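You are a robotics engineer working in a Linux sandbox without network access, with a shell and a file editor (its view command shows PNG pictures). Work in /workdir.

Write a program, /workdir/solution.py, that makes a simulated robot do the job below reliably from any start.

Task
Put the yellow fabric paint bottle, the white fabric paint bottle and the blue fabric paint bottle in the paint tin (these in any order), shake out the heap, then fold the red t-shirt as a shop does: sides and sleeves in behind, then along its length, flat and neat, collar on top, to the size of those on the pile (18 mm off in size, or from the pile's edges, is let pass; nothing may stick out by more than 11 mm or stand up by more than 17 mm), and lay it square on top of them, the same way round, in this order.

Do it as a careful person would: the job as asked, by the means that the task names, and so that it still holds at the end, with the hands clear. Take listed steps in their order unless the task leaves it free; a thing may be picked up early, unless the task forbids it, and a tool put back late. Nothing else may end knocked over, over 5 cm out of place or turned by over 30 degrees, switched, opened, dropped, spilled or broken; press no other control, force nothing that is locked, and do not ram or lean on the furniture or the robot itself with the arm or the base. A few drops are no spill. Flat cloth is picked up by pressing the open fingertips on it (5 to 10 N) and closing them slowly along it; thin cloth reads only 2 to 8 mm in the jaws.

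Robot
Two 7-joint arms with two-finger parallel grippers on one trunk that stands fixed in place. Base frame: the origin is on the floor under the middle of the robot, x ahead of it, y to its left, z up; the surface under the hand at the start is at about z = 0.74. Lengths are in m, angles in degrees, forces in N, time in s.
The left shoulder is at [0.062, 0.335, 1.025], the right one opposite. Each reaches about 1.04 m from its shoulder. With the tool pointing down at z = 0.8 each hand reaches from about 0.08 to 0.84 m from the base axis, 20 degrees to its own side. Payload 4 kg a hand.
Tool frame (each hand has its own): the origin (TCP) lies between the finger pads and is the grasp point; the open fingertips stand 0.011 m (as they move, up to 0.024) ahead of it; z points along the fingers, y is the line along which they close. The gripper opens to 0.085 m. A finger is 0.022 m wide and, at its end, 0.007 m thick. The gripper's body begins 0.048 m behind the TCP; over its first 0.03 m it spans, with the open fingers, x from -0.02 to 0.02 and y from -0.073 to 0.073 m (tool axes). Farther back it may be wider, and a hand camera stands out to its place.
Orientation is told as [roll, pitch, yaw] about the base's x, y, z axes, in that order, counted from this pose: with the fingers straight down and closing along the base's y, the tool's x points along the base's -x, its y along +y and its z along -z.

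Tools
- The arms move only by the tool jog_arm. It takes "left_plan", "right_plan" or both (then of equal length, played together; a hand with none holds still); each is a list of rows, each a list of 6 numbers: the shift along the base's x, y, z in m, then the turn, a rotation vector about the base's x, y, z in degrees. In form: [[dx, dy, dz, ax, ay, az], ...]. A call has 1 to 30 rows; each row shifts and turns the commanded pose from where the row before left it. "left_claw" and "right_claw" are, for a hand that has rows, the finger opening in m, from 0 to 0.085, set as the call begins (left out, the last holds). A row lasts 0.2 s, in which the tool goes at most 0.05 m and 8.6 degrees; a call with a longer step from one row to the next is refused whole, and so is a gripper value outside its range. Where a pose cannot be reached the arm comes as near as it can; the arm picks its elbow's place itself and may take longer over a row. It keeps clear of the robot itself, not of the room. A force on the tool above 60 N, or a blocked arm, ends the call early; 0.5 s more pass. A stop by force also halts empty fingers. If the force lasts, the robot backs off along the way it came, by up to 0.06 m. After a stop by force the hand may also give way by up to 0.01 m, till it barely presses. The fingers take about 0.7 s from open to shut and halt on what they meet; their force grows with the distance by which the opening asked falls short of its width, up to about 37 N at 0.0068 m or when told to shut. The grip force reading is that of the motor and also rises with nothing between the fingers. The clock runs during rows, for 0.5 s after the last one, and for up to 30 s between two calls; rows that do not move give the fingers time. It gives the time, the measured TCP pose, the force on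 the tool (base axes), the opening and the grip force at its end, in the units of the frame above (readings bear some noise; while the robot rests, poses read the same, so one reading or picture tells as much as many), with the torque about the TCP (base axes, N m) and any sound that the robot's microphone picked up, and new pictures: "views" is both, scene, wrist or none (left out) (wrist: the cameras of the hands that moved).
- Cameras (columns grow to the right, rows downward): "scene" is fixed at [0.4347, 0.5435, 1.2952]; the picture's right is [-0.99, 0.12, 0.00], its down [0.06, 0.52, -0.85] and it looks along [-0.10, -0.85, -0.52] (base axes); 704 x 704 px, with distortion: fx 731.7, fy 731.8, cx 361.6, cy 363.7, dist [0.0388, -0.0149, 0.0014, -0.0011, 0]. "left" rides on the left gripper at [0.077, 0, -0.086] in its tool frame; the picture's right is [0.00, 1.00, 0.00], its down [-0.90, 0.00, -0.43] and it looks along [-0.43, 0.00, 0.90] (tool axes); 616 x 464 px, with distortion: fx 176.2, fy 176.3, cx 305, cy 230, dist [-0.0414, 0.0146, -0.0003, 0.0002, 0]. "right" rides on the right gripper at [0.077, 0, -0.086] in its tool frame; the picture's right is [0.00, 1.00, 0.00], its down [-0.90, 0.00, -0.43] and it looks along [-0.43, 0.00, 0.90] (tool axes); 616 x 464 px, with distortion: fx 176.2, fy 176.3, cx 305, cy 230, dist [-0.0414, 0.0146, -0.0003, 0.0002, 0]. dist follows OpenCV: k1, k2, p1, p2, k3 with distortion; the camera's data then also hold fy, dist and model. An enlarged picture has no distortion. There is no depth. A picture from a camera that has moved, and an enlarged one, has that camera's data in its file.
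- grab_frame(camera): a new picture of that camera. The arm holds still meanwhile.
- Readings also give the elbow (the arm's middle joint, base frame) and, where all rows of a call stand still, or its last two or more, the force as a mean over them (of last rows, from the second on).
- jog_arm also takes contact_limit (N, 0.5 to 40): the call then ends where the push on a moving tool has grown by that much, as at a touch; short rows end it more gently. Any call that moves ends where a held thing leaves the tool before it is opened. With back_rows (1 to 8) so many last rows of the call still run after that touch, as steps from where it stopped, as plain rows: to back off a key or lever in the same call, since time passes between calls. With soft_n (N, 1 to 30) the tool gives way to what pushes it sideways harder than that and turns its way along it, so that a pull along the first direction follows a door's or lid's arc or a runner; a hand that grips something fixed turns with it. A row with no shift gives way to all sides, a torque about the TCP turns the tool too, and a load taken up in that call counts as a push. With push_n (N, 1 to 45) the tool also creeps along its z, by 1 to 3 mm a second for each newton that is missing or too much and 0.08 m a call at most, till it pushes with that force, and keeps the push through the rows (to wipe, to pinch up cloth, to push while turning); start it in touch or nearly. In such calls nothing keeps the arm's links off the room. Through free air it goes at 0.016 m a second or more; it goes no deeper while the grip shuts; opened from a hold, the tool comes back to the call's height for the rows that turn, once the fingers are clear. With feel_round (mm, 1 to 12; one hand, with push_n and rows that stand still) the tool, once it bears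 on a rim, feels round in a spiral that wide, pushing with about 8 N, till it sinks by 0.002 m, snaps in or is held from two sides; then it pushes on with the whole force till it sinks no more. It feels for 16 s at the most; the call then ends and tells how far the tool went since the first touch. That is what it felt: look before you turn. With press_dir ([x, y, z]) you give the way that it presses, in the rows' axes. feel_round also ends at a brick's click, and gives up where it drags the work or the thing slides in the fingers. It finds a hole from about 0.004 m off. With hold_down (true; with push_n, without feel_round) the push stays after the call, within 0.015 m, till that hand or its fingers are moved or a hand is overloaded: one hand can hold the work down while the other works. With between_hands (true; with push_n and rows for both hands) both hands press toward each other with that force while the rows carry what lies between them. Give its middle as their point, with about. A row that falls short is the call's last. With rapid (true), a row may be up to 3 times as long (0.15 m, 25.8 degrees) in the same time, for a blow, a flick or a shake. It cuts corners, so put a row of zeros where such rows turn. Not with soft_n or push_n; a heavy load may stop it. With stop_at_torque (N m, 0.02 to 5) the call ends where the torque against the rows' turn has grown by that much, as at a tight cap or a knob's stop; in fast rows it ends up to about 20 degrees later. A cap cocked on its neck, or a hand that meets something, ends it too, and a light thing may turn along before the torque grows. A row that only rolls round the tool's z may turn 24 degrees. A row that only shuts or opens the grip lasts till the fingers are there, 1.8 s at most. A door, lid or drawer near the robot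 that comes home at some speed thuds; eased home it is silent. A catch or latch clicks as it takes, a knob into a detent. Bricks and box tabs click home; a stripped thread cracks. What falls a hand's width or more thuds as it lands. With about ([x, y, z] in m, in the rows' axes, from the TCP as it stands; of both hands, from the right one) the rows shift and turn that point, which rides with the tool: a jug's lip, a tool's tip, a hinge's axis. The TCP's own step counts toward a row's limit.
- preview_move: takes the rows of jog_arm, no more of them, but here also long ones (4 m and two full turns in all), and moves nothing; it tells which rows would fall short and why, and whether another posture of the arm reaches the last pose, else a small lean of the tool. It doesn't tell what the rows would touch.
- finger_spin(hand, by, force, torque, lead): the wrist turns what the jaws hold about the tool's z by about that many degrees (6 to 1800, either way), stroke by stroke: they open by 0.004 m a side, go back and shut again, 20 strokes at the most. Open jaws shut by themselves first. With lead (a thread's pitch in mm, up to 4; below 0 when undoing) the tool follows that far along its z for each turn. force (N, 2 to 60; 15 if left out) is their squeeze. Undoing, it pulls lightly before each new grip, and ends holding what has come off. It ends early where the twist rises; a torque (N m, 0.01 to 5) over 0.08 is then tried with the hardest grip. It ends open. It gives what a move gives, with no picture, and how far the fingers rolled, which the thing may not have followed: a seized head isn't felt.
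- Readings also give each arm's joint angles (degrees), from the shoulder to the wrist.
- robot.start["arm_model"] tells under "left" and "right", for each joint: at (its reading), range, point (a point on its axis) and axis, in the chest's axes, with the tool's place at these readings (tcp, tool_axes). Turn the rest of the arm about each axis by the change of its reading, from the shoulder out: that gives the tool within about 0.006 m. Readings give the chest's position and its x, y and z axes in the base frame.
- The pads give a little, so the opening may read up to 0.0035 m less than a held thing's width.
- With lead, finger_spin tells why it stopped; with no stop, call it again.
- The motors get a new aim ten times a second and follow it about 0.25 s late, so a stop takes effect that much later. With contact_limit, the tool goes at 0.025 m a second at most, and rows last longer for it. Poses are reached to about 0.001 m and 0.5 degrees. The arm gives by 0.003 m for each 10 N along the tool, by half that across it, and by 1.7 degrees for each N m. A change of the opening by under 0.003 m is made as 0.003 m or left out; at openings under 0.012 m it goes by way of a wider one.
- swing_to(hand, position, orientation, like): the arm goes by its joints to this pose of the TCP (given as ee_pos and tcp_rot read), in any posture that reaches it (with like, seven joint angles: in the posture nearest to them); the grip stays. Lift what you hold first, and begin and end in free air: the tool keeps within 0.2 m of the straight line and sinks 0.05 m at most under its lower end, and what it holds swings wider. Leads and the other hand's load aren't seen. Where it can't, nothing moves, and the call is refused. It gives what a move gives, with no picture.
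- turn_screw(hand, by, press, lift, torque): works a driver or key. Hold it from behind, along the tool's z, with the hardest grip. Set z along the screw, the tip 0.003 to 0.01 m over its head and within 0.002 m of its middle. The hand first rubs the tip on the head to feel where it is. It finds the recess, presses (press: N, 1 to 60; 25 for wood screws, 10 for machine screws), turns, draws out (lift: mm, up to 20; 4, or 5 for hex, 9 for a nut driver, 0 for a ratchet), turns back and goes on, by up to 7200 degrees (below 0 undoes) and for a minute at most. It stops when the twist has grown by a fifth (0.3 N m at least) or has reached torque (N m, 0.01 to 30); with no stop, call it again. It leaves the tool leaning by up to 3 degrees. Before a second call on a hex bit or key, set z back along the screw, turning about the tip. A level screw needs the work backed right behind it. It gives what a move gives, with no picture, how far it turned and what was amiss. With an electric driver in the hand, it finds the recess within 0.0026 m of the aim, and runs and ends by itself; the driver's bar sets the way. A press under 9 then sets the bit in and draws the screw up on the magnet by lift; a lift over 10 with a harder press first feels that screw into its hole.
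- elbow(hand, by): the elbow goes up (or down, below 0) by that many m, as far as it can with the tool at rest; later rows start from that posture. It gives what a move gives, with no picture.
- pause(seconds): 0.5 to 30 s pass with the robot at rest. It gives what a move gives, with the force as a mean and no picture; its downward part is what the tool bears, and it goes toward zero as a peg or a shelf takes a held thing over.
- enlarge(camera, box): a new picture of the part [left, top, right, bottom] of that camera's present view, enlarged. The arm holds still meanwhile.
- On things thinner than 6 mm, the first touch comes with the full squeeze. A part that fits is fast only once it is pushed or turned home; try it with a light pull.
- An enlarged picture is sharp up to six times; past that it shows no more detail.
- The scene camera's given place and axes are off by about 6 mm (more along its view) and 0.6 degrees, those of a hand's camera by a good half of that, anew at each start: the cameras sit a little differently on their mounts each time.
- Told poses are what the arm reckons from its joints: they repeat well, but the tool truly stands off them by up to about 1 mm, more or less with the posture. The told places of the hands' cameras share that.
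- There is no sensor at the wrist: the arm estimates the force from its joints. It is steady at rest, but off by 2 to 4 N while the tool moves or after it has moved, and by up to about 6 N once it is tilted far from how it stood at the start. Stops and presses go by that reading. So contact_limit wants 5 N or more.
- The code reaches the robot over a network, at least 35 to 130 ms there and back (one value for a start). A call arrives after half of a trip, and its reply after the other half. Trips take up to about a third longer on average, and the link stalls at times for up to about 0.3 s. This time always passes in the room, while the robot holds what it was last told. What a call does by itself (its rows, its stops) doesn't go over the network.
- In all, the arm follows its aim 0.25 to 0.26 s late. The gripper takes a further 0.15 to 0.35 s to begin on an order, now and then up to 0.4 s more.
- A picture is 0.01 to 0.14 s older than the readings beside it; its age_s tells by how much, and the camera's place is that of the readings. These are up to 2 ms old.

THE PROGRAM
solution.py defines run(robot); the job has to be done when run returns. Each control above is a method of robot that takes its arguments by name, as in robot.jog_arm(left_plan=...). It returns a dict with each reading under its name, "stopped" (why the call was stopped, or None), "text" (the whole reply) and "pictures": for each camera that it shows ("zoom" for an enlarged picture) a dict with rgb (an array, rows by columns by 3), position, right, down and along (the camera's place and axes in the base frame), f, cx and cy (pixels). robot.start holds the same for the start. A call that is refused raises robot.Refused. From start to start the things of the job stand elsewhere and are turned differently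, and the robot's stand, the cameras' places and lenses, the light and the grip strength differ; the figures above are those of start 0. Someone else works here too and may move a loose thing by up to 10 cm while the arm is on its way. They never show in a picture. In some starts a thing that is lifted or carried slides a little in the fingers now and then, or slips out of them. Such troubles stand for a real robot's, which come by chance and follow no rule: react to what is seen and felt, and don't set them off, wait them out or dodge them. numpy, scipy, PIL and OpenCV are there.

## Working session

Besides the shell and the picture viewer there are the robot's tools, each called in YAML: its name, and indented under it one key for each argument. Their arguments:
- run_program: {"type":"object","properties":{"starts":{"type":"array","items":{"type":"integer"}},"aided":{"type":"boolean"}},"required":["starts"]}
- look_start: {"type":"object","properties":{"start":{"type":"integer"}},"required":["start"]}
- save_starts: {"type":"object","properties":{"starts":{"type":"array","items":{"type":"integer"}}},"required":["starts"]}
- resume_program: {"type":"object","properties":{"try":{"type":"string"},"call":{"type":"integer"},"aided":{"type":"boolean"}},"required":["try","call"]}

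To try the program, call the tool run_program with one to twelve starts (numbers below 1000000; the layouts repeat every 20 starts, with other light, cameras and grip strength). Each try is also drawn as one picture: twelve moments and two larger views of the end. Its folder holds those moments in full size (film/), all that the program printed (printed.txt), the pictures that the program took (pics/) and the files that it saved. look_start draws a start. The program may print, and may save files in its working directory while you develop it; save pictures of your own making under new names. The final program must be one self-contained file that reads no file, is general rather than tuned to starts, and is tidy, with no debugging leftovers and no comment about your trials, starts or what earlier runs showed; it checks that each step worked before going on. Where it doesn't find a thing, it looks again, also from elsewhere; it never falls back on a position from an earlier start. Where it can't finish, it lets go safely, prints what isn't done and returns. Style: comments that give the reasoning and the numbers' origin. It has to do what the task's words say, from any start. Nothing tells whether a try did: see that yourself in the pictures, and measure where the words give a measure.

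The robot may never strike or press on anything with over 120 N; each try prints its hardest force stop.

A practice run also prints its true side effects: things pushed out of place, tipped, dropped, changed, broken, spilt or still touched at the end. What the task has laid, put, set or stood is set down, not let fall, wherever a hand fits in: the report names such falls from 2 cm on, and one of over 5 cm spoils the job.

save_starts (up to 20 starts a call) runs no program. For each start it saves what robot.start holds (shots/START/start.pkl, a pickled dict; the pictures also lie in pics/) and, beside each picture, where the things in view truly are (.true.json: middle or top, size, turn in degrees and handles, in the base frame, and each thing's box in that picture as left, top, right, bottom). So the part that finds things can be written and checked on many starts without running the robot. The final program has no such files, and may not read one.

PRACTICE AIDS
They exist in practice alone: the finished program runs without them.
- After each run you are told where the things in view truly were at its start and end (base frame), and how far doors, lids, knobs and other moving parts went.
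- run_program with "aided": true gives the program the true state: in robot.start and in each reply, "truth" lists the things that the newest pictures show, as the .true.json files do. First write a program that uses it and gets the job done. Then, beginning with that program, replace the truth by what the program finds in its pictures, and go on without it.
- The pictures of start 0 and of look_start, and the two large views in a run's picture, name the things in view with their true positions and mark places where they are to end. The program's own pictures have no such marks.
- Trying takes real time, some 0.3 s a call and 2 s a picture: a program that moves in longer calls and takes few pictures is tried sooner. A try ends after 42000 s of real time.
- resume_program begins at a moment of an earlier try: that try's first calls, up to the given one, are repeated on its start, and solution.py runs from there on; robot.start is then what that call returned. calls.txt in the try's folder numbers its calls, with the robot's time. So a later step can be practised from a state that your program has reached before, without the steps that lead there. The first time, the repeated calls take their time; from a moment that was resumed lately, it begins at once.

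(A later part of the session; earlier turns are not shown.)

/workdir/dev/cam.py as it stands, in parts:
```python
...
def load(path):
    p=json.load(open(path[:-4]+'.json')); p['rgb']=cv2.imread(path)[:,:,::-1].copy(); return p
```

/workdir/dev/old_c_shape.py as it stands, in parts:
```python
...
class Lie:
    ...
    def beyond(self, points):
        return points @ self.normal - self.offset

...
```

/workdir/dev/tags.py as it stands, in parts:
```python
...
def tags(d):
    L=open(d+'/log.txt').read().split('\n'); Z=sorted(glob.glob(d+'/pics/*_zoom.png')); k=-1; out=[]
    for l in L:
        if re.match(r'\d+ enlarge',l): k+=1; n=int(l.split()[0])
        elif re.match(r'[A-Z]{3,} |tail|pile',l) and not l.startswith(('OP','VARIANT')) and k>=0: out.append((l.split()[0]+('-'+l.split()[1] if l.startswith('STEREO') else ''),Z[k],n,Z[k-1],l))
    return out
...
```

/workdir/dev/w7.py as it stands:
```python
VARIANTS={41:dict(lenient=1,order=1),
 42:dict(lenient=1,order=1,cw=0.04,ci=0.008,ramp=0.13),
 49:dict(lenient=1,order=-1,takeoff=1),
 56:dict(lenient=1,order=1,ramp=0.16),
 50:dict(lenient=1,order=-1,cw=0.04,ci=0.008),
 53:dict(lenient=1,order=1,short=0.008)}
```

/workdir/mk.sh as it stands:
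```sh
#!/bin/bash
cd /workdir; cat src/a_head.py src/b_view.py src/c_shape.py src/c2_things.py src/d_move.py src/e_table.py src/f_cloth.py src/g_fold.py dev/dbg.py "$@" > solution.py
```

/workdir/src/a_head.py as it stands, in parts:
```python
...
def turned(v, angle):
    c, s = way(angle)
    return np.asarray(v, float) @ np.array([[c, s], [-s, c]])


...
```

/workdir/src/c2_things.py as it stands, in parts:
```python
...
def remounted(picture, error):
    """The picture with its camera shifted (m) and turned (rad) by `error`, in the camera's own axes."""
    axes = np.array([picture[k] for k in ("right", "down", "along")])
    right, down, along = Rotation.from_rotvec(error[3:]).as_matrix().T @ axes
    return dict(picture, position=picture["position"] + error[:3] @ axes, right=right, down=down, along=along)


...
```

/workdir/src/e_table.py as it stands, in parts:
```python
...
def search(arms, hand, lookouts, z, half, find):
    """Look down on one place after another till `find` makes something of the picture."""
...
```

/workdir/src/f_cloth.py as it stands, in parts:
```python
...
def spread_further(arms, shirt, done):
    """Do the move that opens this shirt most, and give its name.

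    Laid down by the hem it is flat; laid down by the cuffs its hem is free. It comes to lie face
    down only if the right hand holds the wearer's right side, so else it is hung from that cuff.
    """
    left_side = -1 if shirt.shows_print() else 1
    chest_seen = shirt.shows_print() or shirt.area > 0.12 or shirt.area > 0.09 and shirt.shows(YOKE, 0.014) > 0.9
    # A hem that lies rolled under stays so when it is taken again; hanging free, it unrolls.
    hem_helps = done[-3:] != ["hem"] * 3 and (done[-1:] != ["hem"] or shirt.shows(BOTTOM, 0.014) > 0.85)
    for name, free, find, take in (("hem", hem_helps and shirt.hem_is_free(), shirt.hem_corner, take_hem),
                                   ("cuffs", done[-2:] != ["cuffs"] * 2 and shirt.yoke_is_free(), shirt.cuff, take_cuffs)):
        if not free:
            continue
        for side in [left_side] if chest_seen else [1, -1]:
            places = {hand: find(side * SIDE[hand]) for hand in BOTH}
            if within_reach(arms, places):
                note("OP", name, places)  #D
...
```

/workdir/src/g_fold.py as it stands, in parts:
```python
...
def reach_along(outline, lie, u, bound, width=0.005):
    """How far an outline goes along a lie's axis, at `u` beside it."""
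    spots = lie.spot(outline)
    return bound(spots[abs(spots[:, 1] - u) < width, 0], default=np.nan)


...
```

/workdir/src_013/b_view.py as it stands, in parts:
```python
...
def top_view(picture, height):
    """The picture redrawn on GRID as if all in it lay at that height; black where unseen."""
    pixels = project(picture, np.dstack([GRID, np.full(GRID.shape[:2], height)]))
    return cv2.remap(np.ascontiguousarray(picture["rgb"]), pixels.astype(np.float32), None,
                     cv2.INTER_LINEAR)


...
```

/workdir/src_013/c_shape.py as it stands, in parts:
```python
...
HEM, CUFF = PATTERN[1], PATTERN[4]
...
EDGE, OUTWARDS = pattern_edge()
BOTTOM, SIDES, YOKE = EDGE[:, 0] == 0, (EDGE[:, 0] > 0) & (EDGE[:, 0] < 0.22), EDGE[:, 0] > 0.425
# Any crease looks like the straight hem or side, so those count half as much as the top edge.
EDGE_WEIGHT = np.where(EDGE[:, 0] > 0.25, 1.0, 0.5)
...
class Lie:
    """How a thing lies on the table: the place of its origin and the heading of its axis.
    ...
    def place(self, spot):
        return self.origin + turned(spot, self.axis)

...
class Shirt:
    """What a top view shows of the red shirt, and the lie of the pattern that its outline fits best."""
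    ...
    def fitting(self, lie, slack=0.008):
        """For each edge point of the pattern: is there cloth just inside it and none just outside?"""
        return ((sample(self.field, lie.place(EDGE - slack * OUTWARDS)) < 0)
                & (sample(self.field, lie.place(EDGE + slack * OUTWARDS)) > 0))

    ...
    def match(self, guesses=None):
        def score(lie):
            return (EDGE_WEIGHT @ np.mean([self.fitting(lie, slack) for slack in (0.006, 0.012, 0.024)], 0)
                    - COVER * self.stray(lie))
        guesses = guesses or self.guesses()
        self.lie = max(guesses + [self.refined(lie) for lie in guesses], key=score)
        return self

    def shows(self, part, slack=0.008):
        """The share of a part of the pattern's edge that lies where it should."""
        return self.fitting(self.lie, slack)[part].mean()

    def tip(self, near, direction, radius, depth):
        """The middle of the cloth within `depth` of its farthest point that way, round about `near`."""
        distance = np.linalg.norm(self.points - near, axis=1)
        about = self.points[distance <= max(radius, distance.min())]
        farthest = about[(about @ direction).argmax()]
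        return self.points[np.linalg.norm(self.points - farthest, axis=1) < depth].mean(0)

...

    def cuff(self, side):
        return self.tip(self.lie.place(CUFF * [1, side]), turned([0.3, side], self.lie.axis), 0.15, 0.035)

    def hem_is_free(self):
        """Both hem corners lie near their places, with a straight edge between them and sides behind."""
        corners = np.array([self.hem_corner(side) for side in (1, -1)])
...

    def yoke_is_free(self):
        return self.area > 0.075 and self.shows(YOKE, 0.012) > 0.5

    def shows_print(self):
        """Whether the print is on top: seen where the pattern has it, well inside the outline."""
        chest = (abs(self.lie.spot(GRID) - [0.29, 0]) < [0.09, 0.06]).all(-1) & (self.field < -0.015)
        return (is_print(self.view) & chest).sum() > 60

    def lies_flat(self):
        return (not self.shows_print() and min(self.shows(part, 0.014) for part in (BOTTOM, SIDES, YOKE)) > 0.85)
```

```bash
cd /workdir; cat dev/dbg.py; cat dev/t7.py; cat dev/tags.py dev/tm.py dev/tails.py dev/x5.py; ls runs | tail -30
```

```text
import os,time,traceback
V={}; SPY=[None]
def note(*a): SPY[0].say(*a)
def overtime(): return time.time()-SPY[0].t0>V.get("cap",6500)
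def describe(tag,s):
    note(tag,'%.3f'%s.area,s.lie.origin.round(3),round(s.lie.axis,1),'HEM'*bool(s.hem_is_free()),'YOKE'*bool(s.yoke_is_free()),'UP'*bool(s.shows_print()),'FLAT'*bool(s.lies_flat()),*['%.2f'%s.shows(p,0.014) for p in(BOTTOM,SIDES,YOKE)],
         sides(s.outline,s.lie,[0.03,0.12,0.22,0.32,0.40]).round(3).tolist())
def stereo(arms,tag,xy,half):
    z=1.08 if half<0.2 else 1.15
    for d in(-0.04,0.04):
        arms.move({'right':[stop(xy+[-0.077,d],z,0)]},step=0.09); arms.look('right',xy,half,0.77)
    note('STEREO',tag,SPY[0].full)
    if half>0.2: park(arms)
class Spy:
    """Logs every call with the true shirt."""
    def __init__(s,robot):
        s.r=robot; s.start=robot.start; s.Refused=robot.Refused; s.t0=time.time(); s.f=open('log.txt','a'); s.n=0; s.T={}; s.sh=None; s.last=robot.start; s.pic=0; s.full=None; SPY[0]=s; s.note(robot.start)
    def say(s,*a): print(*[str(x).replace('np.float64','').replace('array','') for x in a],file=s.f,flush=True)
    def note(s,o):
        for t in o.get('truth') or []:
            if 'centre' in t and t['name'] in('paint tin','shirt tray','folded green t-shirt'):
                k=(t['centre'][:2],t['yaw'])
                if s.T.get(t['name'])!=k: s.T[t['name']]=k; s.say('      true',t['name'],*k)
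            if t['name']=='red t-shirt':
                s.full={a:b for a,b in t.items() if a not in('name','box')}; k=(t['own_corners'],t['neck'],t['lies_open'],t['top_z'])
                if k!=s.sh: s.sh=k; s.say('      shirt',*k)
    def __getattr__(s,name):
        def call(**kw):
            if name=='jog_arm' and V.get('views',1):
                hs=[h for h in BOTH if h+'_plan' in kw]; held=any(0.0008<s.last[h+'_width']<0.012 for h in hs); claw=[kw[h+'_claw'] for h in hs if h+'_claw' in kw]
                if 'push_n' in kw: kw['views']='wrist'
                elif held: kw['views']='wrist' if claw else 'scene'
            o=getattr(s.r,name)(**kw); s.n+=1
            if name in('enlarge','grab_frame'): s.say('%d %s %s'%(s.n,name,kw['camera']))
            else:
                s.last=o; hs=[h for h in BOTH if h+'_plan' in kw or kw.get('hand')==h] or BOTH
                s.say('%d %s t=%.1f real=%.0f'%(s.n,name[:5],o['clock'],time.time()-s.t0),{k:v for k,v in kw.items() if k in('push_n','contact_limit','left_claw','right_claw','views')} or '',(o['stopped'] or '')[:110],
                  *[f"| {h[0]} {np.round(o[h+'_ee_pos'],3).tolist()} F{o[h+'_force']} w{o[h+'_width']}" for h in hs],*[l for l in o['text'].split('\n') if (':' not in l and l) or 'reach' in l or 'sound' in l])
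            s.note(o); return o
        return call
def run(robot,S=None):
    S=int(os.getcwd().split('start')[-1].split('_')[0]) if S is None else S
    R=Spy(robot); V.clear(); V.update(VARIANTS.get(S,{})); note('VARIANT',V)
    try: (V.get('job') or job)(R)
    except Exception: R.say(traceback.format_exc())
import sys,os; sys.path[:0]=['/workdir','/workdir/dev']; os.chdir('/tmp')
from mock import *; import solution as so, cv2
from cam import load
from solution import Lie,WORK,PATTERN
def poly(P,star=None):
    m=np.zeros(so.GRID.shape[:2]+(3,),np.uint8); cv2.fillPoly(m,[np.round((np.array(P)-so.ORIGIN)[:,::-1]/so.CELL).astype(np.int32)],(150,50,50))
    if star is not None: cv2.circle(m,tuple(int(c) for c in np.round((star-so.ORIGIN)[::-1]/so.CELL)),15,(200,180,30),-1)
    return m
def tv(f,flip=False):
    v=TV(load('/workdir/runs/'+f+'_zoom.png'),0.745)
    if flip:
        s=so.Shirt(v); q=Lie((0.37+0.08,-0.20-0.247),18).spot(s.outline); return poly(Lie((0.68,-0.39),0).place(q*[-1,1]))
    return v
TV=so.top_view; ST=so.Tray.slide
def go(S,verbose=False,home=Lie((0.42,-0.7),21),D='007_start2/pics/056'):
    open('log.txt','w'); m=Mock(1,verbose); v=getattr(so,'VARIANTS',{}).get(S,{})
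    cut=lambda lo,hi,L=WORK,star=False:poly(L.place(np.clip(PATTERN,lo,hi)),L.place([0.15,0]) if star else None)
    T=poly(WORK.place(PATTERN)); C=cut([0,-1],[0.36,1],Lie((0.35,-0.39),0)); heap=tv('007_start0/pics/038'); tail=tv('007_start0/pics/045')
    half=cut([0,-1],[1,.105]); strip=cut([0,-.105],[1,.105]); pk=cut([0,-.105],[.235,.105],Lie(WORK.place([0.015,0]),15),1); laid=cut([0,-.105],[.235,.105],Lie(WORK.place([0.325,0]),15),1)
    seq=[heap,tail,tail,tail,tv(D,True),C,T,half,strip,strip,pk,pk,pk,laid]+[laid,pk]*4
    so.top_view=lambda *a:seq.pop(0)
    tray=[home]
    def slide(self,route): routes.append([self.lie]+route); ST(self,route); tray[0]=route[-1]
    routes=[]; so.Tray.slide=slide; so.find_pile=lambda *p:tray[0]; so.find_tray=lambda p,g:tray[0]; so.mount_error=lambda p:np.zeros(6); so.bottles_into_tin=lambda a:[]; so.topple=lambda *a:0
    (so.run(m,S) if hasattr(so,'VARIANTS') else so.run(m)); print('start',S,v,'t=%.0f'%m.t,'calls',m.n,'issues',m.issues)
    os.system("grep -v '^[0-9]* [a-z]' log.txt | cut -c1-200" if verbose else "grep -A20 Traceback log.txt; grep '^OP\|^The' log.txt|cut -c1-100"); return routes
if __name__=='__main__':
    R=go(int(sys.argv[1]),True)
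    for S in sys.argv[2:]: go(int(S))
    for r in R[1:]:
        L=np.array([[*l.origin,so.wrapped(l.axis+80)-80] for l in r]); P=np.concatenate([np.linspace(a,b,20) for a,b in zip(L,L[1:])])
        pk=WORK.place([[v,u] for v in np.linspace(0.01,.25,10) for u in(-.11,0,.11)]); gi=np.array([[0.87,y] for y in np.linspace(-.88,-.62,8)])
        d=lambda Q:min(np.linalg.norm(np.maximum(abs(Lie(p[:2],p[2]).spot(Q))-so.TRAY_SIZE/2,0),axis=1).min() for p in P)
        C=np.concatenate([Lie(p[:2],p[2]).place(so.TRAY_SIZE/2*[[1,1],[1,-1],[-1,1],[-1,-1]]) for p in P])
        print('packet',d(pk).round(3),'gingham',d(gi).round(3),'board',d(np.array([[0.45,-0.1],[0.54,-0.1],[0.63,-0.1],[0.63,0]])).round(3),C.min(0).round(3),C.max(0).round(3))
"""tags.py run : picture file for each tagged log line"""
import sys,glob,re
def tags(d):
    L=open(d+'/log.txt').read().split('\n'); Z=sorted(glob.glob(d+'/pics/*_zoom.png')); k=-1; out=[]
    for l in L:
        if re.match(r'\d+ enlarge',l): k+=1; n=int(l.split()[0])
        elif re.match(r'[A-Z]{3,} |tail|pile',l) and not l.startswith(('OP','VARIANT')) and k>=0: out.append((l.split()[0]+('-'+l.split()[1] if l.startswith('STEREO') else ''),Z[k],n,Z[k-1],l))
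    return out
if __name__=='__main__':
    for r in sys.argv[1:]:
        print(r,*[f'{t[0]}:{t[1][-12:-9]}#{t[2]}' for t in tags('/workdir/runs/'+r)])
"""tm.py out cols width regex half z run... : rectified views at tagged lines, centred on the red shirt"""
import sys,re; sys.path[:0]=['/workdir','/workdir/dev']
from cam import *; from mont import mont; from tags import tags; import solution as so
out,cols,W,pat,h,z=sys.argv[1],int(sys.argv[2]),int(sys.argv[3]),sys.argv[4],float(sys.argv[5]),float(sys.argv[6]); ims=[]
for r in sys.argv[7:]:
    for t in tags('/workdir/runs/'+r):
        if re.fullmatch(pat,t[0]):
            p=load(t[1]); s=so.Shirt(so.top_view(p,z)); x,y=(s.points.min(0)+s.points.max(0))/2 if s.area>0.004 else (0.55,-0.35)
            im=topview(p,z,(x-h,x+h),(y-h,y+h),2*h/W); cv2.putText(im,f'{r[1:3]}/{r[9:]} {t[0]} {t[1][-12:-9]} #{t[2]}',(30,32),0,0.55,(0,255,255),2); ims.append(im)
cv2.imwrite(out,mont(ims,cols,W),[1,88])
import sys,re,glob,ast; sys.path[:0]=['/workdir','/workdir/dev']
from cam import *; from mont import mont; import solution as so
ims=[];W=300
for r in sys.argv[2:]:
    d='/workdir/runs/'+r; Z=sorted(glob.glob(d+'/pics/*_zoom.png')); k=-1; last=None
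    for l in open(d+'/log.txt'):
        if re.match(r'\d+ enlarge',l): k+=1
        m=re.match(r'\s+shirt (\[\[.*\]\]) (\[.*\]) (\S+) (\S+)',l)
        if m: last=np.array(ast.literal_eval(m[1])+[ast.literal_eval(m[2])])
        if l.startswith('tail'):
            x,y,sp=map(float,re.findall(r'-?\d\.\d*',l)[:3]); h=0.16; cx,cy=x,y-0.09
            im=topview(load(Z[k]),0.745,(cx-h,cx+h),(cy-h,cy+h),2*h/W,False); im=np.clip(im*(120/np.median(im[im>0]))**.8,0,255).astype(np.uint8)
            px=lambda p:(int((cy+h-p[1])/(2*h)*W),int((cx+h-p[0])/(2*h)*W))
            cv2.line(im,px((x-.025,y)),px((x+.025,y)),(0,255,0),1); held=''
            for n,p in zip(('HR','HL','CL','CR','N'),last):
                if p[2]<0.785: cv2.circle(im,px(p),3,(255,255,0),-1); cv2.putText(im,n,px(p),0,0.45,(255,255,0),1)
                dd=np.linalg.norm(p-[0.55,-0.62,0.845])
                if dd<0.09: held+=f'{n}{dd*100:.0f} '
            cv2.putText(im,f'{r[1:3]}/{r[9:]} {sp:.3f} held {held}',(3,14),0,0.45,(0,255,255),1); ims.append(im)
cv2.imwrite(sys.argv[1],mont(ims,6,W),[1,88])
import sys,re,glob,ast; sys.path[:0]=['/workdir','/workdir/dev']
from cam import *; from mont import mont; from tags import tags; import solution as so
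def aligned(p,lie,z,h=0.15,W=600):
    v,u=np.meshgrid(np.linspace(h,-h,W),np.linspace(h,-h,W),indexing='ij'); P=lie.place(np.stack([v,u],-1))
    uv=project(p,np.dstack([P,np.full(v.shape,z)])).astype(np.float32); im=cv2.remap(np.ascontiguousarray(p['rgb'][:,:,::-1]),uv[...,0],uv[...,1],cv2.INTER_CUBIC)
    im=np.clip(im*(120/np.median(im))**.8,0,255).astype(np.uint8); k=W/2/h
    cv2.rectangle(im,(int(W/2-.1075*k),int(W/2-.122*k)),(int(W/2+.1075*k),int(W/2+.122*k)),(255,255,0),1); return im
if __name__=='__main__':
    ims=[]; W=int(sys.argv[2])
    for r in sys.argv[3:]:
        d='/workdir/runs/'+r; L=open(d+'/log.txt').read(); mt=np.array(re.search(r'mount \[(.*)\]',L)[1].split(),float); T=tags(d); pile=None; done=False; row=[]
        for t in T:
            p=so.remounted(load(t[1]),mt)
            if t[0]=='pile' and not done: pp=p; pile=so.Tray(None).find(p)[0]
            if t[0]=='PACKET' and not row:
                b=so.squared_box(so.Shirt(so.top_view(p,0.757)).outline,15)[0]; row=[aligned(p,so.Lie(b.origin,b.axis+180),0.757,W=W)]
            if t[0]=='LAID' and not done:
                done=True; row=[aligned(pp,pile,0.782,W=W)]+row+[aligned(p,pile,0.803,W=W)]
        if len(row)==3: cv2.putText(row[0],r,(5,15),0,.5,(0,255,255),1); ims+=row
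    cv2.imwrite(sys.argv[1],mont(ims,3 if W>400 else 6,W),[1,88])
008_start2
008_start5
008_start6
008_start7
009_start6
010_start7
011_start0
011_start1
011_start14
011_start15
011_start6
011_start8
012_start20
012_start25
012_start27
012_start33
012_start36
012_start39
013_start21
013_start22
013_start26
013_start28
013_start31
013_start47
014_start41
014_start42
014_start49
014_start50
014_start53
014_start56
```

```bash
cd /workdir; for s in 41 42 49 50 53 56; do echo == $s; grep -E "STATE|OP|tail|FOLD|PACKET|LAID|SLIP|UNTIDY|mount" runs/014_start$s/log.txt | cut -c1-230; done
```

```text
== 41
mount [ 0.001  -0.002  -0.0067 -0.0047  0.003  -0.0001]
STATE 0.029 [ 0.304 -0.054] -84.5     0.00 0.00 0.04 [[0.0, 0.0, 0.165, 0.248, 0.189], [0.0, 0.0, 0.097, 0.045, 0.095]]
OP heap
tail [ 0.676 -0.238] 0.413
tail [ 0.577 -0.209] 0.423
tail [ 0.546 -0.309] 0.327
tail [ 0.612 -0.286] 0.354
STATE 0.052 [ 1.026 -0.351] -169.7     0.00 0.00 0.57 [[0.0, 0.0, 0.0, -0.023, 0.198], [0.0, 0.0, 0.0, -0.239, -0.237]]
OP heap
tail [ 0.663 -0.254] 0.395
tail [ 0.567 -0.221] 0.411
tail [ 0.647 -0.241] 0.404
tail [ 0.633 -0.254] 0.387
STATE 0.076 [ 0.831 -0.238] -119.0  YOKE   0.03 0.43 0.70 [[-0.128, -0.066, -0.031, -0.007, 0.092], [-0.183, -0.169, -0.175, -0.257, -0.208]]
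OP cuffs {'left': ([ 0.44414679, -0.42097859]), 'right': ([ 0.70226901, -0.62046199])}
STATE 0.116 [ 0.763 -0.414] 164.0   UP  0.07 0.54 0.45 [[0.178, 0.159, 0.191, 0.249, 0.209], [0.116, -0.131, -0.111, -0.099, -0.084]]
== 42
mount [ 0.007  -0.002  -0.0056  0.0006 -0.0004 -0.0002]
STATE 0.030 [ 0.664 -0.638] 100.0     0.00 0.00 0.07 [[0.0, 0.0, 0.161, 0.253, 0.222], [0.0, 0.0, 0.098, 0.039, 0.084]]
OP heap
tail [ 0.626 -0.183] 0.455
tail [ 0.7   -0.232] 0.427
tail [ 0.681 -0.184] 0.466
STATE 0.070 [ 0.783 -0.547] 139.1   UP  0.19 0.08 0.16 [[0.164, 0.126, 0.123, -0.048, -0.072], [0.095, 0.012, -0.128, -0.259, -0.201]]
OP ends {'left': ([ 0.66506695, -0.14558531]), 'right': ([ 0.52668828, -0.46602494])}
STATE 0.101 [ 0.544 -0.624] 128.7   UP  0.09 0.35 0.34 [[-0.064, 0.067, 0.095, -0.036, 0.026], [-0.144, -0.172, -0.174, -0.258, -0.208]]
OP heap
tail [ 0.581 -0.196] 0.438
STATE 0.086 [ 0.782 -0.16 ] -111.7  YOKE UP  0.00 0.07 0.79 [[-0.063, -0.027, 0.004, 0.044, 0.112], [-0.102, -0.137, -0.168, -0.26, -0.206]]
OP cuffs {'left': ([ 0.42230341, -0.38491022]), 'right': ([ 0.73149038, -0.60371154])}
STATE 0.122 [ 0.807 -0.446] 163.8     0.26 0.44 0.41 [[0.172, 0.157, 0.188, 0.259, 0.208], [0.082, 0.009, -0.196, -0.111, -0.081]]
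OP ends {'left': ([ 0.68057778, -0.19438889]), 'right': ([ 0.3520922 , -0.28195035])}
STATE 0.147 [ 0.486 -0.545] 88.7 HEM    0.64 1.00 0.00 [[0.163, 0.171, 0.173, 0.259, -0.109], [-0.163, -0.171, -0.171, -0.255, -0.215]]
OP right cuff
tail [ 0.732 -0.197] 0.471
STATE 0.123 [ 0.776 -0.248] -140.0  YOKE UP  0.17 0.46 1.00 [[-0.082, -0.006, 0.091, 0.259, 0.184], [-0.166, -0.169, -0.172, -0.252, -0.201]]
OP cuffs {'left': ([ 0.34861644, -0.28097945]), 'right': ([ 0.68066667, -0.64089655])}
STATE 0.134 [ 0.328 -0.384] 0.0 HEM    0.98 1.00 0.00 [[0.174, 0.178, 0.178, 0.242, 0.0], [-0.172, -0.172, -0.176, -0.254, 0.0]]
== 49
mount [-0.0015  0.0044 -0.0078  0.001   0.0015 -0.0004]
STATE 0.029 [ 0.771 -0.104] -163.5     0.00 0.00 0.21 [[0.0, 0.0, 0.0, 0.245, 0.23], [0.0, 0.0, 0.0, 0.054, 0.041]]
OP heap
tail [ 0.608 -0.281] 0.359
tail [ 0.672 -0.226] 0.425
tail [ 0.702 -0.182] 0.473
STATE 0.125 [ 0.782 -0.237] -135.4  YOKE UP  0.16 0.46 1.00 [[-0.092, -0.01, 0.086, 0.246, 0.205], [-0.162, -0.171, -0.175, -0.257, -0.21]]
OP cuffs {'left': ([ 0.3579507 , -0.29970423]), 'right': ([ 0.71115094, -0.6567673 ])}
STATE 0.138 [ 0.328 -0.384] 0.0 HEM    1.00 1.00 0.00 [[0.178, 0.178, 0.178, 0.248, 0.0], [-0.176, -0.176, -0.178, -0.246, 0.0]]
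OP hem {'left': ([ 0.323, -0.215]), 'right': ([ 0.3272, -0.5516])}
STATE 0.173 [ 0.289 -0.39 ] 16.0 HEM YOKE   0.71 1.00 1.00 [[0.184, 0.181, 0.179, 0.218, 0.199], [-0.175, -0.175, -0.178, -0.212, -0.202]]
OP cuffs {'left': ([ 0.59926636, -0.10233645]), 'right': ([ 0.70647792, -0.47055065])}
STATE 0.172 [ 0.299 -0.367] -4.0 HEM YOKE  FLAT 1.00 1.00 1.00 [[0.18, 0.18, 0.179, 0.23, 0.191], [-0.173, -0.175, -0.176, -0.221, -0.201]]
OP hem {'left': ([ 0.3036, -0.1968]), 'right': ([ 0.2872, -0.5376])}
STATE 0.174 [ 0.289 -0.39 ] 16.0 HEM YOKE  FLAT 0.98 1.00 1.00 [[0.182, 0.18, 0.179, 0.226, 0.199], [-0.173, -0.175, -0.18, -0.223, -0.211]]
FOLD 0.140 [ 0.287 -0.382] 16.0  YOKE   0.48 0.50 0.88 [[0.109, 0.115, 0.113, 0.109, 0.109], [-0.17, -0.171, -0.177, -0.225, -0.211]]
FOLD 0.108 [ 0.287 -0.382] 16.0  YOKE   0.78 0.07 0.73 [[0.105, 0.112, 0.108, 0.101, 0.1], [-0.163, -0.123, -0.117, -0.112, -0.115]]
FOLD 0.105 [ 0.287 -0.382] 16.0  YOKE   0.60 0.00 0.73 [[0.105, 0.111, 0.108, 0.101, 0.1], [-0.112, -0.123, -0.119, -0.114, -0.115]]
PACKET [ 0.398 -0.356] 15.0 [0.236 0.234] [0.001 0.001 0.005 0.001] ["is not of the pile's size"]
PACKET [ 0.398 -0.356] 15.0 [0.237 0.234] [0.    0.001 0.006 0.001] ["is not of the pile's size"]
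PACKET [ 0.683 -0.269] 16.3 [0.247 0.239] [0.003 0.001 0.013 0.   ] ["is not of the pile's size", 'has a part that sticks out']
LAID [-0.014  0.001] -0.5 [-0.136 -0.117] [0.108 0.12 ] ["is not of the pile's size", 'has a part that sticks out']
== 50
mount [-0.0009 -0.0001  0.0074  0.0008  0.0017  0.0183]
STATE 0.030 [ 0.655 -0.64 ] 97.9     0.00 0.00 0.05 [[0.0, 0.0, 0.166, 0.259, 0.183], [0.0, 0.0, 0.099, 0.042, 0.09]]
OP heap
tail [ 0.62  -0.183] 0.454
tail [ 0.614 -0.213] 0.424
tail [ 0.594 -0.2  ] 0.435
STATE 0.097 [ 0.843 -0.56 ] 148.1  YOKE   0.00 0.31 0.86 [[0.0, 0.182, 0.169, 0.155, 0.115], [0.0, 0.114, -0.093, -0.257, -0.204]]
OP cuffs {'left': ([ 0.68015873, -0.16862857]), 'right': ([ 0.46203774, -0.48030818])}
STATE 0.147 [ 0.58 -0.6 ] 89.3  YOKE   0.81 0.50 0.91 [[0.162, 0.17, 0.177, 0.254, 0.213], [-0.132, -0.133, -0.131, -0.126, -0.127]]
OP right cuff
tail [ 0.595 -0.254] 0.381
tail [ 0.505 -0.22 ] 0.415
STATE 0.080 [ 0.611 -0.612] 61.8   UP  0.69 0.31 0.11 [[0.169, 0.186, 0.23, 0.255, 0.194], [-0.099, -0.026, 0.022, 0.064, 0.097]]
OP ends {'left': ([ 0.56291061, -0.18972067]), 'right': ([ 0.4885251 , -0.54542857])}
STATE 0.168 [ 0.491 -0.568] 88.7 HEM YOKE UP  0.74 0.83 0.98 [[0.17, 0.174, 0.176, 0.246, 0.192], [-0.146, -0.166, -0.174, -0.252, -0.206]]
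OP right cuff
tail [ 0.622 -0.173] 0.463
STATE 0.102 [ 0.806 -0.177] -128.0   UP  0.00 0.00 0.46 [[0.0, -0.0, 0.077, 0.135, 0.212], [0.0, -0.121, -0.154, -0.263, -0.214]]
OP ends {'left': ([ 0.67819255, -0.15871429]), 'right': ([ 0.39989809, -0.2886879 ])}
STATE 0.148 [ 0.374 -0.106] -60.4  YOKE UP  0.00 0.49 1.00 [[0.0, 0.147, 0.166, 0.257, 0.21], [0.0, -0.166, -0.175, -0.257, -0.208]]
OP right cuff
tail [ 0.658 -0.152] 0.491
STATE 0.118 [ 0.789 -0.238] -139.7  YOKE UP  0.12 0.43 1.00 [[-0.104, -0.023, 0.075, 0.197, 0.207], [-0.164, -0.172, -0.176, -0.255, -0.208]]
== 53
mount [-0.0005 -0.0011  0.0005  0.0002 -0.001   0.0005]
STATE 0.028 [ 0.706 -0.039] -104.5     0.00 0.00 0.20 [[0.0, 0.0, 0.0, -0.054, -0.047], [0.0, 0.0, 0.0, -0.255, -0.206]]
OP heap
tail [ 0.645 -0.291] 0.356
tail [ 0.626 -0.17 ] 0.465
tail [ 0.619 -0.184] 0.453
STATE 0.116 [ 0.806 -0.556] 140.0  YOKE UP  0.07 0.44 1.00 [[0.167, 0.174, 0.171, 0.247, 0.198], [0.123, 0.034, -0.075, -0.252, -0.184]]
OP cuffs {'left': ([ 0.69792571, -0.14804571]), 'right': ([ 0.38675088, -0.52094737])}
STATE 0.131 [ 0.347 -0.42 ] 4.0 HEM    0.98 0.97 0.00 [[0.166, 0.176, 0.179, 0.24, 0.0], [-0.171, -0.175, -0.176, -0.255, 0.0]]
OP hem {'left': ([ 0.345, -0.253]), 'right': ([ 0.3684, -0.5888])}
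STATE 0.166 [ 0.278 -0.386] 15.6 HEM YOKE  FLAT 1.00 1.00 1.00 [[0.17, 0.173, 0.176, 0.219, 0.199], [-0.17, -0.174, -0.177, -0.205, -0.2]]
FOLD 0.139 [ 0.276 -0.378] 15.6  YOKE   0.79 0.50 0.88 [[0.112, 0.115, 0.113, 0.115, 0.116], [-0.172, -0.175, -0.179, -0.21, -0.199]]
FOLD 0.120 [ 0.263 -0.34 ] 9.8  YOKE   0.40 0.00 0.89 [[0.065, 0.082, 0.092, 0.104, 0.113], [-0.137, -0.131, -0.161, -0.209, -0.196]]
FOLD 0.102 [ 0.263 -0.339] 9.6  YOKE   0.41 0.00 0.75 [[0.065, 0.08, 0.092, 0.105, 0.114], [-0.14, -0.135, -0.133, -0.117, -0.109]]
PACKET [ 0.38  -0.349] 15.4 [0.244 0.234] [0.001 0.004 0.012 0.002] ["is not of the pile's size", 'has a part that sticks out']
PACKET [ 0.38  -0.349] 15.4 [0.245 0.234] [0.001 0.004 0.012 0.002] ["is not of the pile's size", 'has a part that sticks out']
PACKET [ 0.688 -0.26 ] 15.7 [0.234 0.24 ] [0.001 0.003 0.001 0.   ] ["is not of the pile's size"]
LAID [0.003 0.005] -0.0 [-0.113 -0.114] [0.119 0.123] ["is not of the pile's size"]
== 56
mount [ 0.0003 -0.0018 -0.     -0.0115  0.0074 -0.0183]
STATE 0.028 [ 0.224 -0.648] 72.0     0.00 0.00 0.18 [[0.0, 0.0, 0.0, -0.04, -0.051], [0.0, 0.0, 0.0, -0.265, -0.209]]
OP heap
tail [ 0.588 -0.267] 0.368
tail [ 0.569 -0.202] 0.43
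tail [ 0.658 -0.177] 0.466
STATE 0.125 [ 0.777 -0.235] -136.0  YOKE UP  0.17 0.38 1.00 [[-0.08, -0.009, 0.092, 0.246, 0.187], [-0.155, -0.165, -0.174, -0.257, -0.211]]
OP cuffs {'left': ([ 0.35333333, -0.29435152]), 'right': ([ 0.70542857, -0.65070996])}
STATE 0.133 [ 0.341 -0.395] 1.5 HEM    1.00 0.99 0.00 [[0.177, 0.178, 0.182, 0.251, 0.0], [-0.174, -0.176, -0.175, -0.269, 0.0]]
OP hem {'left': ([ 0.3292, -0.2344]), 'right': ([ 0.3524, -0.5648])}
STATE 0.173 [ 0.291 -0.383] 15.2 HEM YOKE   0.21 1.00 1.00 [[0.173, 0.174, 0.177, 0.22, 0.201], [-0.172, -0.174, -0.178, -0.219, -0.193]]
OP cuffs {'left': ([ 0.61107463, -0.10051741]), 'right': ([ 0.70080174, -0.4652244 ])}
STATE 0.173 [ 0.298 -0.384] 0.0 HEM YOKE  FLAT 1.00 1.00 1.00 [[0.178, 0.178, 0.176, 0.218, 0.2], [-0.174, -0.176, -0.178, -0.228, -0.2]]
OP hem {'left': ([ 0.2912, -0.2144]), 'right': ([ 0.2932, -0.5516])}
STATE 0.174 [ 0.293 -0.381] 13.1 HEM YOKE   0.52 1.00 1.00 [[0.174, 0.176, 0.179, 0.224, 0.205], [-0.177, -0.175, -0.176, -0.214, -0.199]]
OP cuffs {'left': ([ 0.60991837, -0.1040907 ]), 'right': ([ 0.71257541, -0.4724826 ])}
STATE 0.171 [ 0.299 -0.379] -4.4 HEM YOKE  FLAT 1.00 1.00 1.00 [[0.183, 0.184, 0.185, 0.235, 0.215], [-0.173, -0.172, -0.174, -0.213, -0.19]]
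OP hem {'left': ([ 0.3104, -0.2032]), 'right': ([ 0.2892, -0.5456])}
STATE 0.175 [ 0.289 -0.388] 15.3 HEM YOKE   0.09 1.00 1.00 [[0.176, 0.178, 0.18, 0.227, 0.203], [-0.176, -0.175, -0.177, -0.217, -0.2]]
OP cuffs {'left': ([ 0.59847836, -0.0998861 ]), 'right': ([ 0.71666667, -0.4610796 ])}
STATE 0.171 [ 0.295 -0.361] -5.8 HEM YOKE  FLAT 1.00 1.00 1.00 [[0.173, 0.176, 0.18, 0.232, 0.206], [-0.176, -0.175, -0.177, -0.217, -0.19]]
OP hem {'left': ([ 0.3064, -0.1952]), 'right': ([ 0.2832, -0.5316])}
STATE 0.175 [ 0.291 -0.385] 15.0 HEM YOKE   0.05 1.00 1.00 [[0.177, 0.178, 0.18, 0.227, 0.2], [-0.175, -0.174, -0.177, -0.216, -0.2]]
OP cuffs {'left': ([ 0.54186221, -0.09914405]), 'right': ([ 0.71212766, -0.46454374])}
STATE 0.148 [ 0.326 -0.326] -12.3 HEM    1.00 1.00 0.07 [[0.177, 0.177, 0.179, 0.225, -0.006], [-0.177, -0.176, -0.177, -0.225, -0.196]]
```

```bash
cd /workdir; cp -r src src_014; python3 - <<'E'
import re
def sub(f,a,b):
    s=open(f).read(); assert s.count(a)==1,(f,a,s.count(a)); open(f,'w').write(s.replace(a,b))
# shape
f='src/c_shape.py'
sub(f,'''BOTTOM, SIDES, YOKE = EDGE[:, 0] == 0, (EDGE[:, 0] > 0) & (EDGE[:, 0] < 0.22), EDGE[:, 0] > 0.425
''','''BOTTOM, SIDES = EDGE[:, 0] == 0, (EDGE[:, 0] > 0) & (EDGE[:, 0] < 0.22)
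SLEEVE_TOPS, YOKE = (EDGE[:, 0] > 0.35) & (EDGE[:, 0] < 0.425), EDGE[:, 0] > 0.425
''')
sub(f,'''    def cuff(self, side):
        return self.tip(self.lie.place(CUFF * [1, side]), turned([0.3, side], self.lie.axis), 0.15, 0.035)
''','''    def cuff(self, side):
        """Where the sleeve's top edge lies as in the pattern, so does its cuff; else it is sought more widely."""
        radius = 0.04 if self.shows(SLEEVE_TOPS & (side * EDGE[:, 1] > 0), 0.012) > 0.7 else 0.15
        return self.tip(self.lie.place(CUFF * [1, side]), turned([0.3, side], self.lie.axis), radius, 0.035)
''')
sub(f,'''    def yoke_is_free(self):''','''    def hem_is_unrolled(self):
        """A hem rolled under falls 14 mm or more short of the pattern's; stretched, it lies up to 30 mm beyond."""
        return self.fitting(Lie(self.lie.place([-0.008, 0]), self.lie.axis), 0.022)[BOTTOM].mean() > 0.85

    def yoke_is_free(self):''')
sub(f,'''        return (not self.shows_print() and min(self.shows(part, 0.014) for part in (BOTTOM, SIDES, YOKE)) > 0.85)
''','''        return (not self.shows_print() and self.hem_is_unrolled()
                and min(self.shows(part, 0.014) for part in (SIDES, YOKE)) > 0.85)
''')
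f='src/f_cloth.py'
sub(f,'shirt.shows(BOTTOM, 0.014) > 0.85)','shirt.hem_is_unrolled())')
E
./mk.sh dev/w7.py
cat > dev/s1.py <<'E'
"""re-evaluate the STATE pictures of runs with the current code"""
import sys,re; sys.path[:0]=['/workdir','/workdir/dev']
from cam import *; from tags import tags; import solution as so
for r in sys.argv[1:]:
    d='/workdir/runs/'+r; m=re.search(r'mount \[(.*)\]',open(d+'/log.txt').read()); mt=np.array(m[1].split(),float) if m else np.zeros(6)
    for t in tags(d):
        if t[0]=='STATE' and float(t[4].split()[1])>0.15:
            s=so.Shirt(so.top_view(so.remounted(load(t[1]),mt),0.745)).match()
            print(r,t[1][-12:-9],'%.3f'%s.area,s.lie.origin.round(3),round(s.lie.axis),'UNR'*bool(s.hem_is_unrolled()),'FLAT'*bool(s.lies_flat()),'| was', 'FLAT' in t[4], np.round([so.reach_along(s.outline,s.lie,u,min) for u in(-.15,-.1,-.05,0,.05,.1,.15)],3))
E
python3 dev/s1.py 014_start49 014_start56 014_start53 013_start26 013_start21 013_start22 013_start28 013_start31 013_start47
python3 dev/tm.py v/a.jpg 5 380 STATE 0.33 0.745 014_start41 014_start42 014_start50
```

```text
014_start49 164 0.173 [ 0.289 -0.39 ] 16 UNR FLAT | was False [-0.017 -0.015 -0.008 -0.006 -0.006 -0.009 -0.011]
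014_start49 175 0.172 [ 0.299 -0.367] -4 UNR FLAT | was True [-0.002 -0.006 -0.005 -0.007 -0.006 -0.008 -0.005]
014_start49 186 0.174 [ 0.289 -0.39 ] 16 UNR FLAT | was True [-0.01  -0.01  -0.008 -0.008 -0.007 -0.007 -0.009]
014_start56 169 0.173 [ 0.291 -0.383] 15 UNR FLAT | was False [-0.012 -0.014 -0.015 -0.015 -0.015 -0.017 -0.021]
014_start56 179 0.173 [ 0.298 -0.384] 0 UNR FLAT | was True [-0.006 -0.008 -0.008 -0.006 -0.006 -0.006 -0.004]
014_start56 190 0.174 [ 0.292 -0.381] 13 UNR FLAT | was False [-0.005 -0.009 -0.012 -0.014 -0.017 -0.019 -0.024]
014_start56 201 0.171 [ 0.299 -0.379] -4 UNR FLAT | was True [ 0.     0.     0.    -0.001 -0.001 -0.003 -0.005]
014_start56 211 0.175 [ 0.289 -0.387] 15 UNR FLAT | was False [-0.014 -0.015 -0.015 -0.015 -0.016 -0.016 -0.017]
014_start56 221 0.171 [ 0.299 -0.367] -4 UNR FLAT | was True [-0.008 -0.008 -0.007 -0.007 -0.006 -0.002 -0.001]
014_start56 231 0.175 [ 0.29  -0.385] 15 UNR FLAT | was False [-0.013 -0.016 -0.016 -0.016 -0.017 -0.018 -0.019]
014_start53 166 0.166 [ 0.278 -0.386] 16 UNR FLAT | was True [-0.    -0.003 -0.002 -0.002  0.    -0.002 -0.001]
013_start26 179 0.164 [ 0.309 -0.524] 24   | was False [-0.003  0.003  0.008  0.016  0.02   0.025  0.034]
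013_start26 190 0.161 [ 0.298 -0.52 ] 18   | was False [0.006 0.006 0.01  0.016 0.02  0.024 0.029]
013_start26 200 0.161 [ 0.294 -0.523] 19   | was False [-0.001  0.011  0.012  0.015  0.019  0.024  0.025]
013_start26 220 0.172 [ 0.325 -0.513] 16 UNR FLAT | was True [-0.012 -0.012 -0.011 -0.008 -0.01  -0.01  -0.014]
013_start22 192 0.161 [ 0.279 -0.386] 12 UNR FLAT | was True [ 0.007  0.004  0.003  0.004  0.002 -0.002 -0.014]
013_start31 164 0.167 [ 0.316 -0.509] 14 UNR FLAT | was True [-0.003  0.    -0.001 -0.    -0.001 -0.002 -0.   ]
013_start47 164 0.164 [ 0.313 -0.516] 16 UNR FLAT | was True [-0.002 -0.007 -0.007 -0.003 -0.001  0.001  0.005]
```

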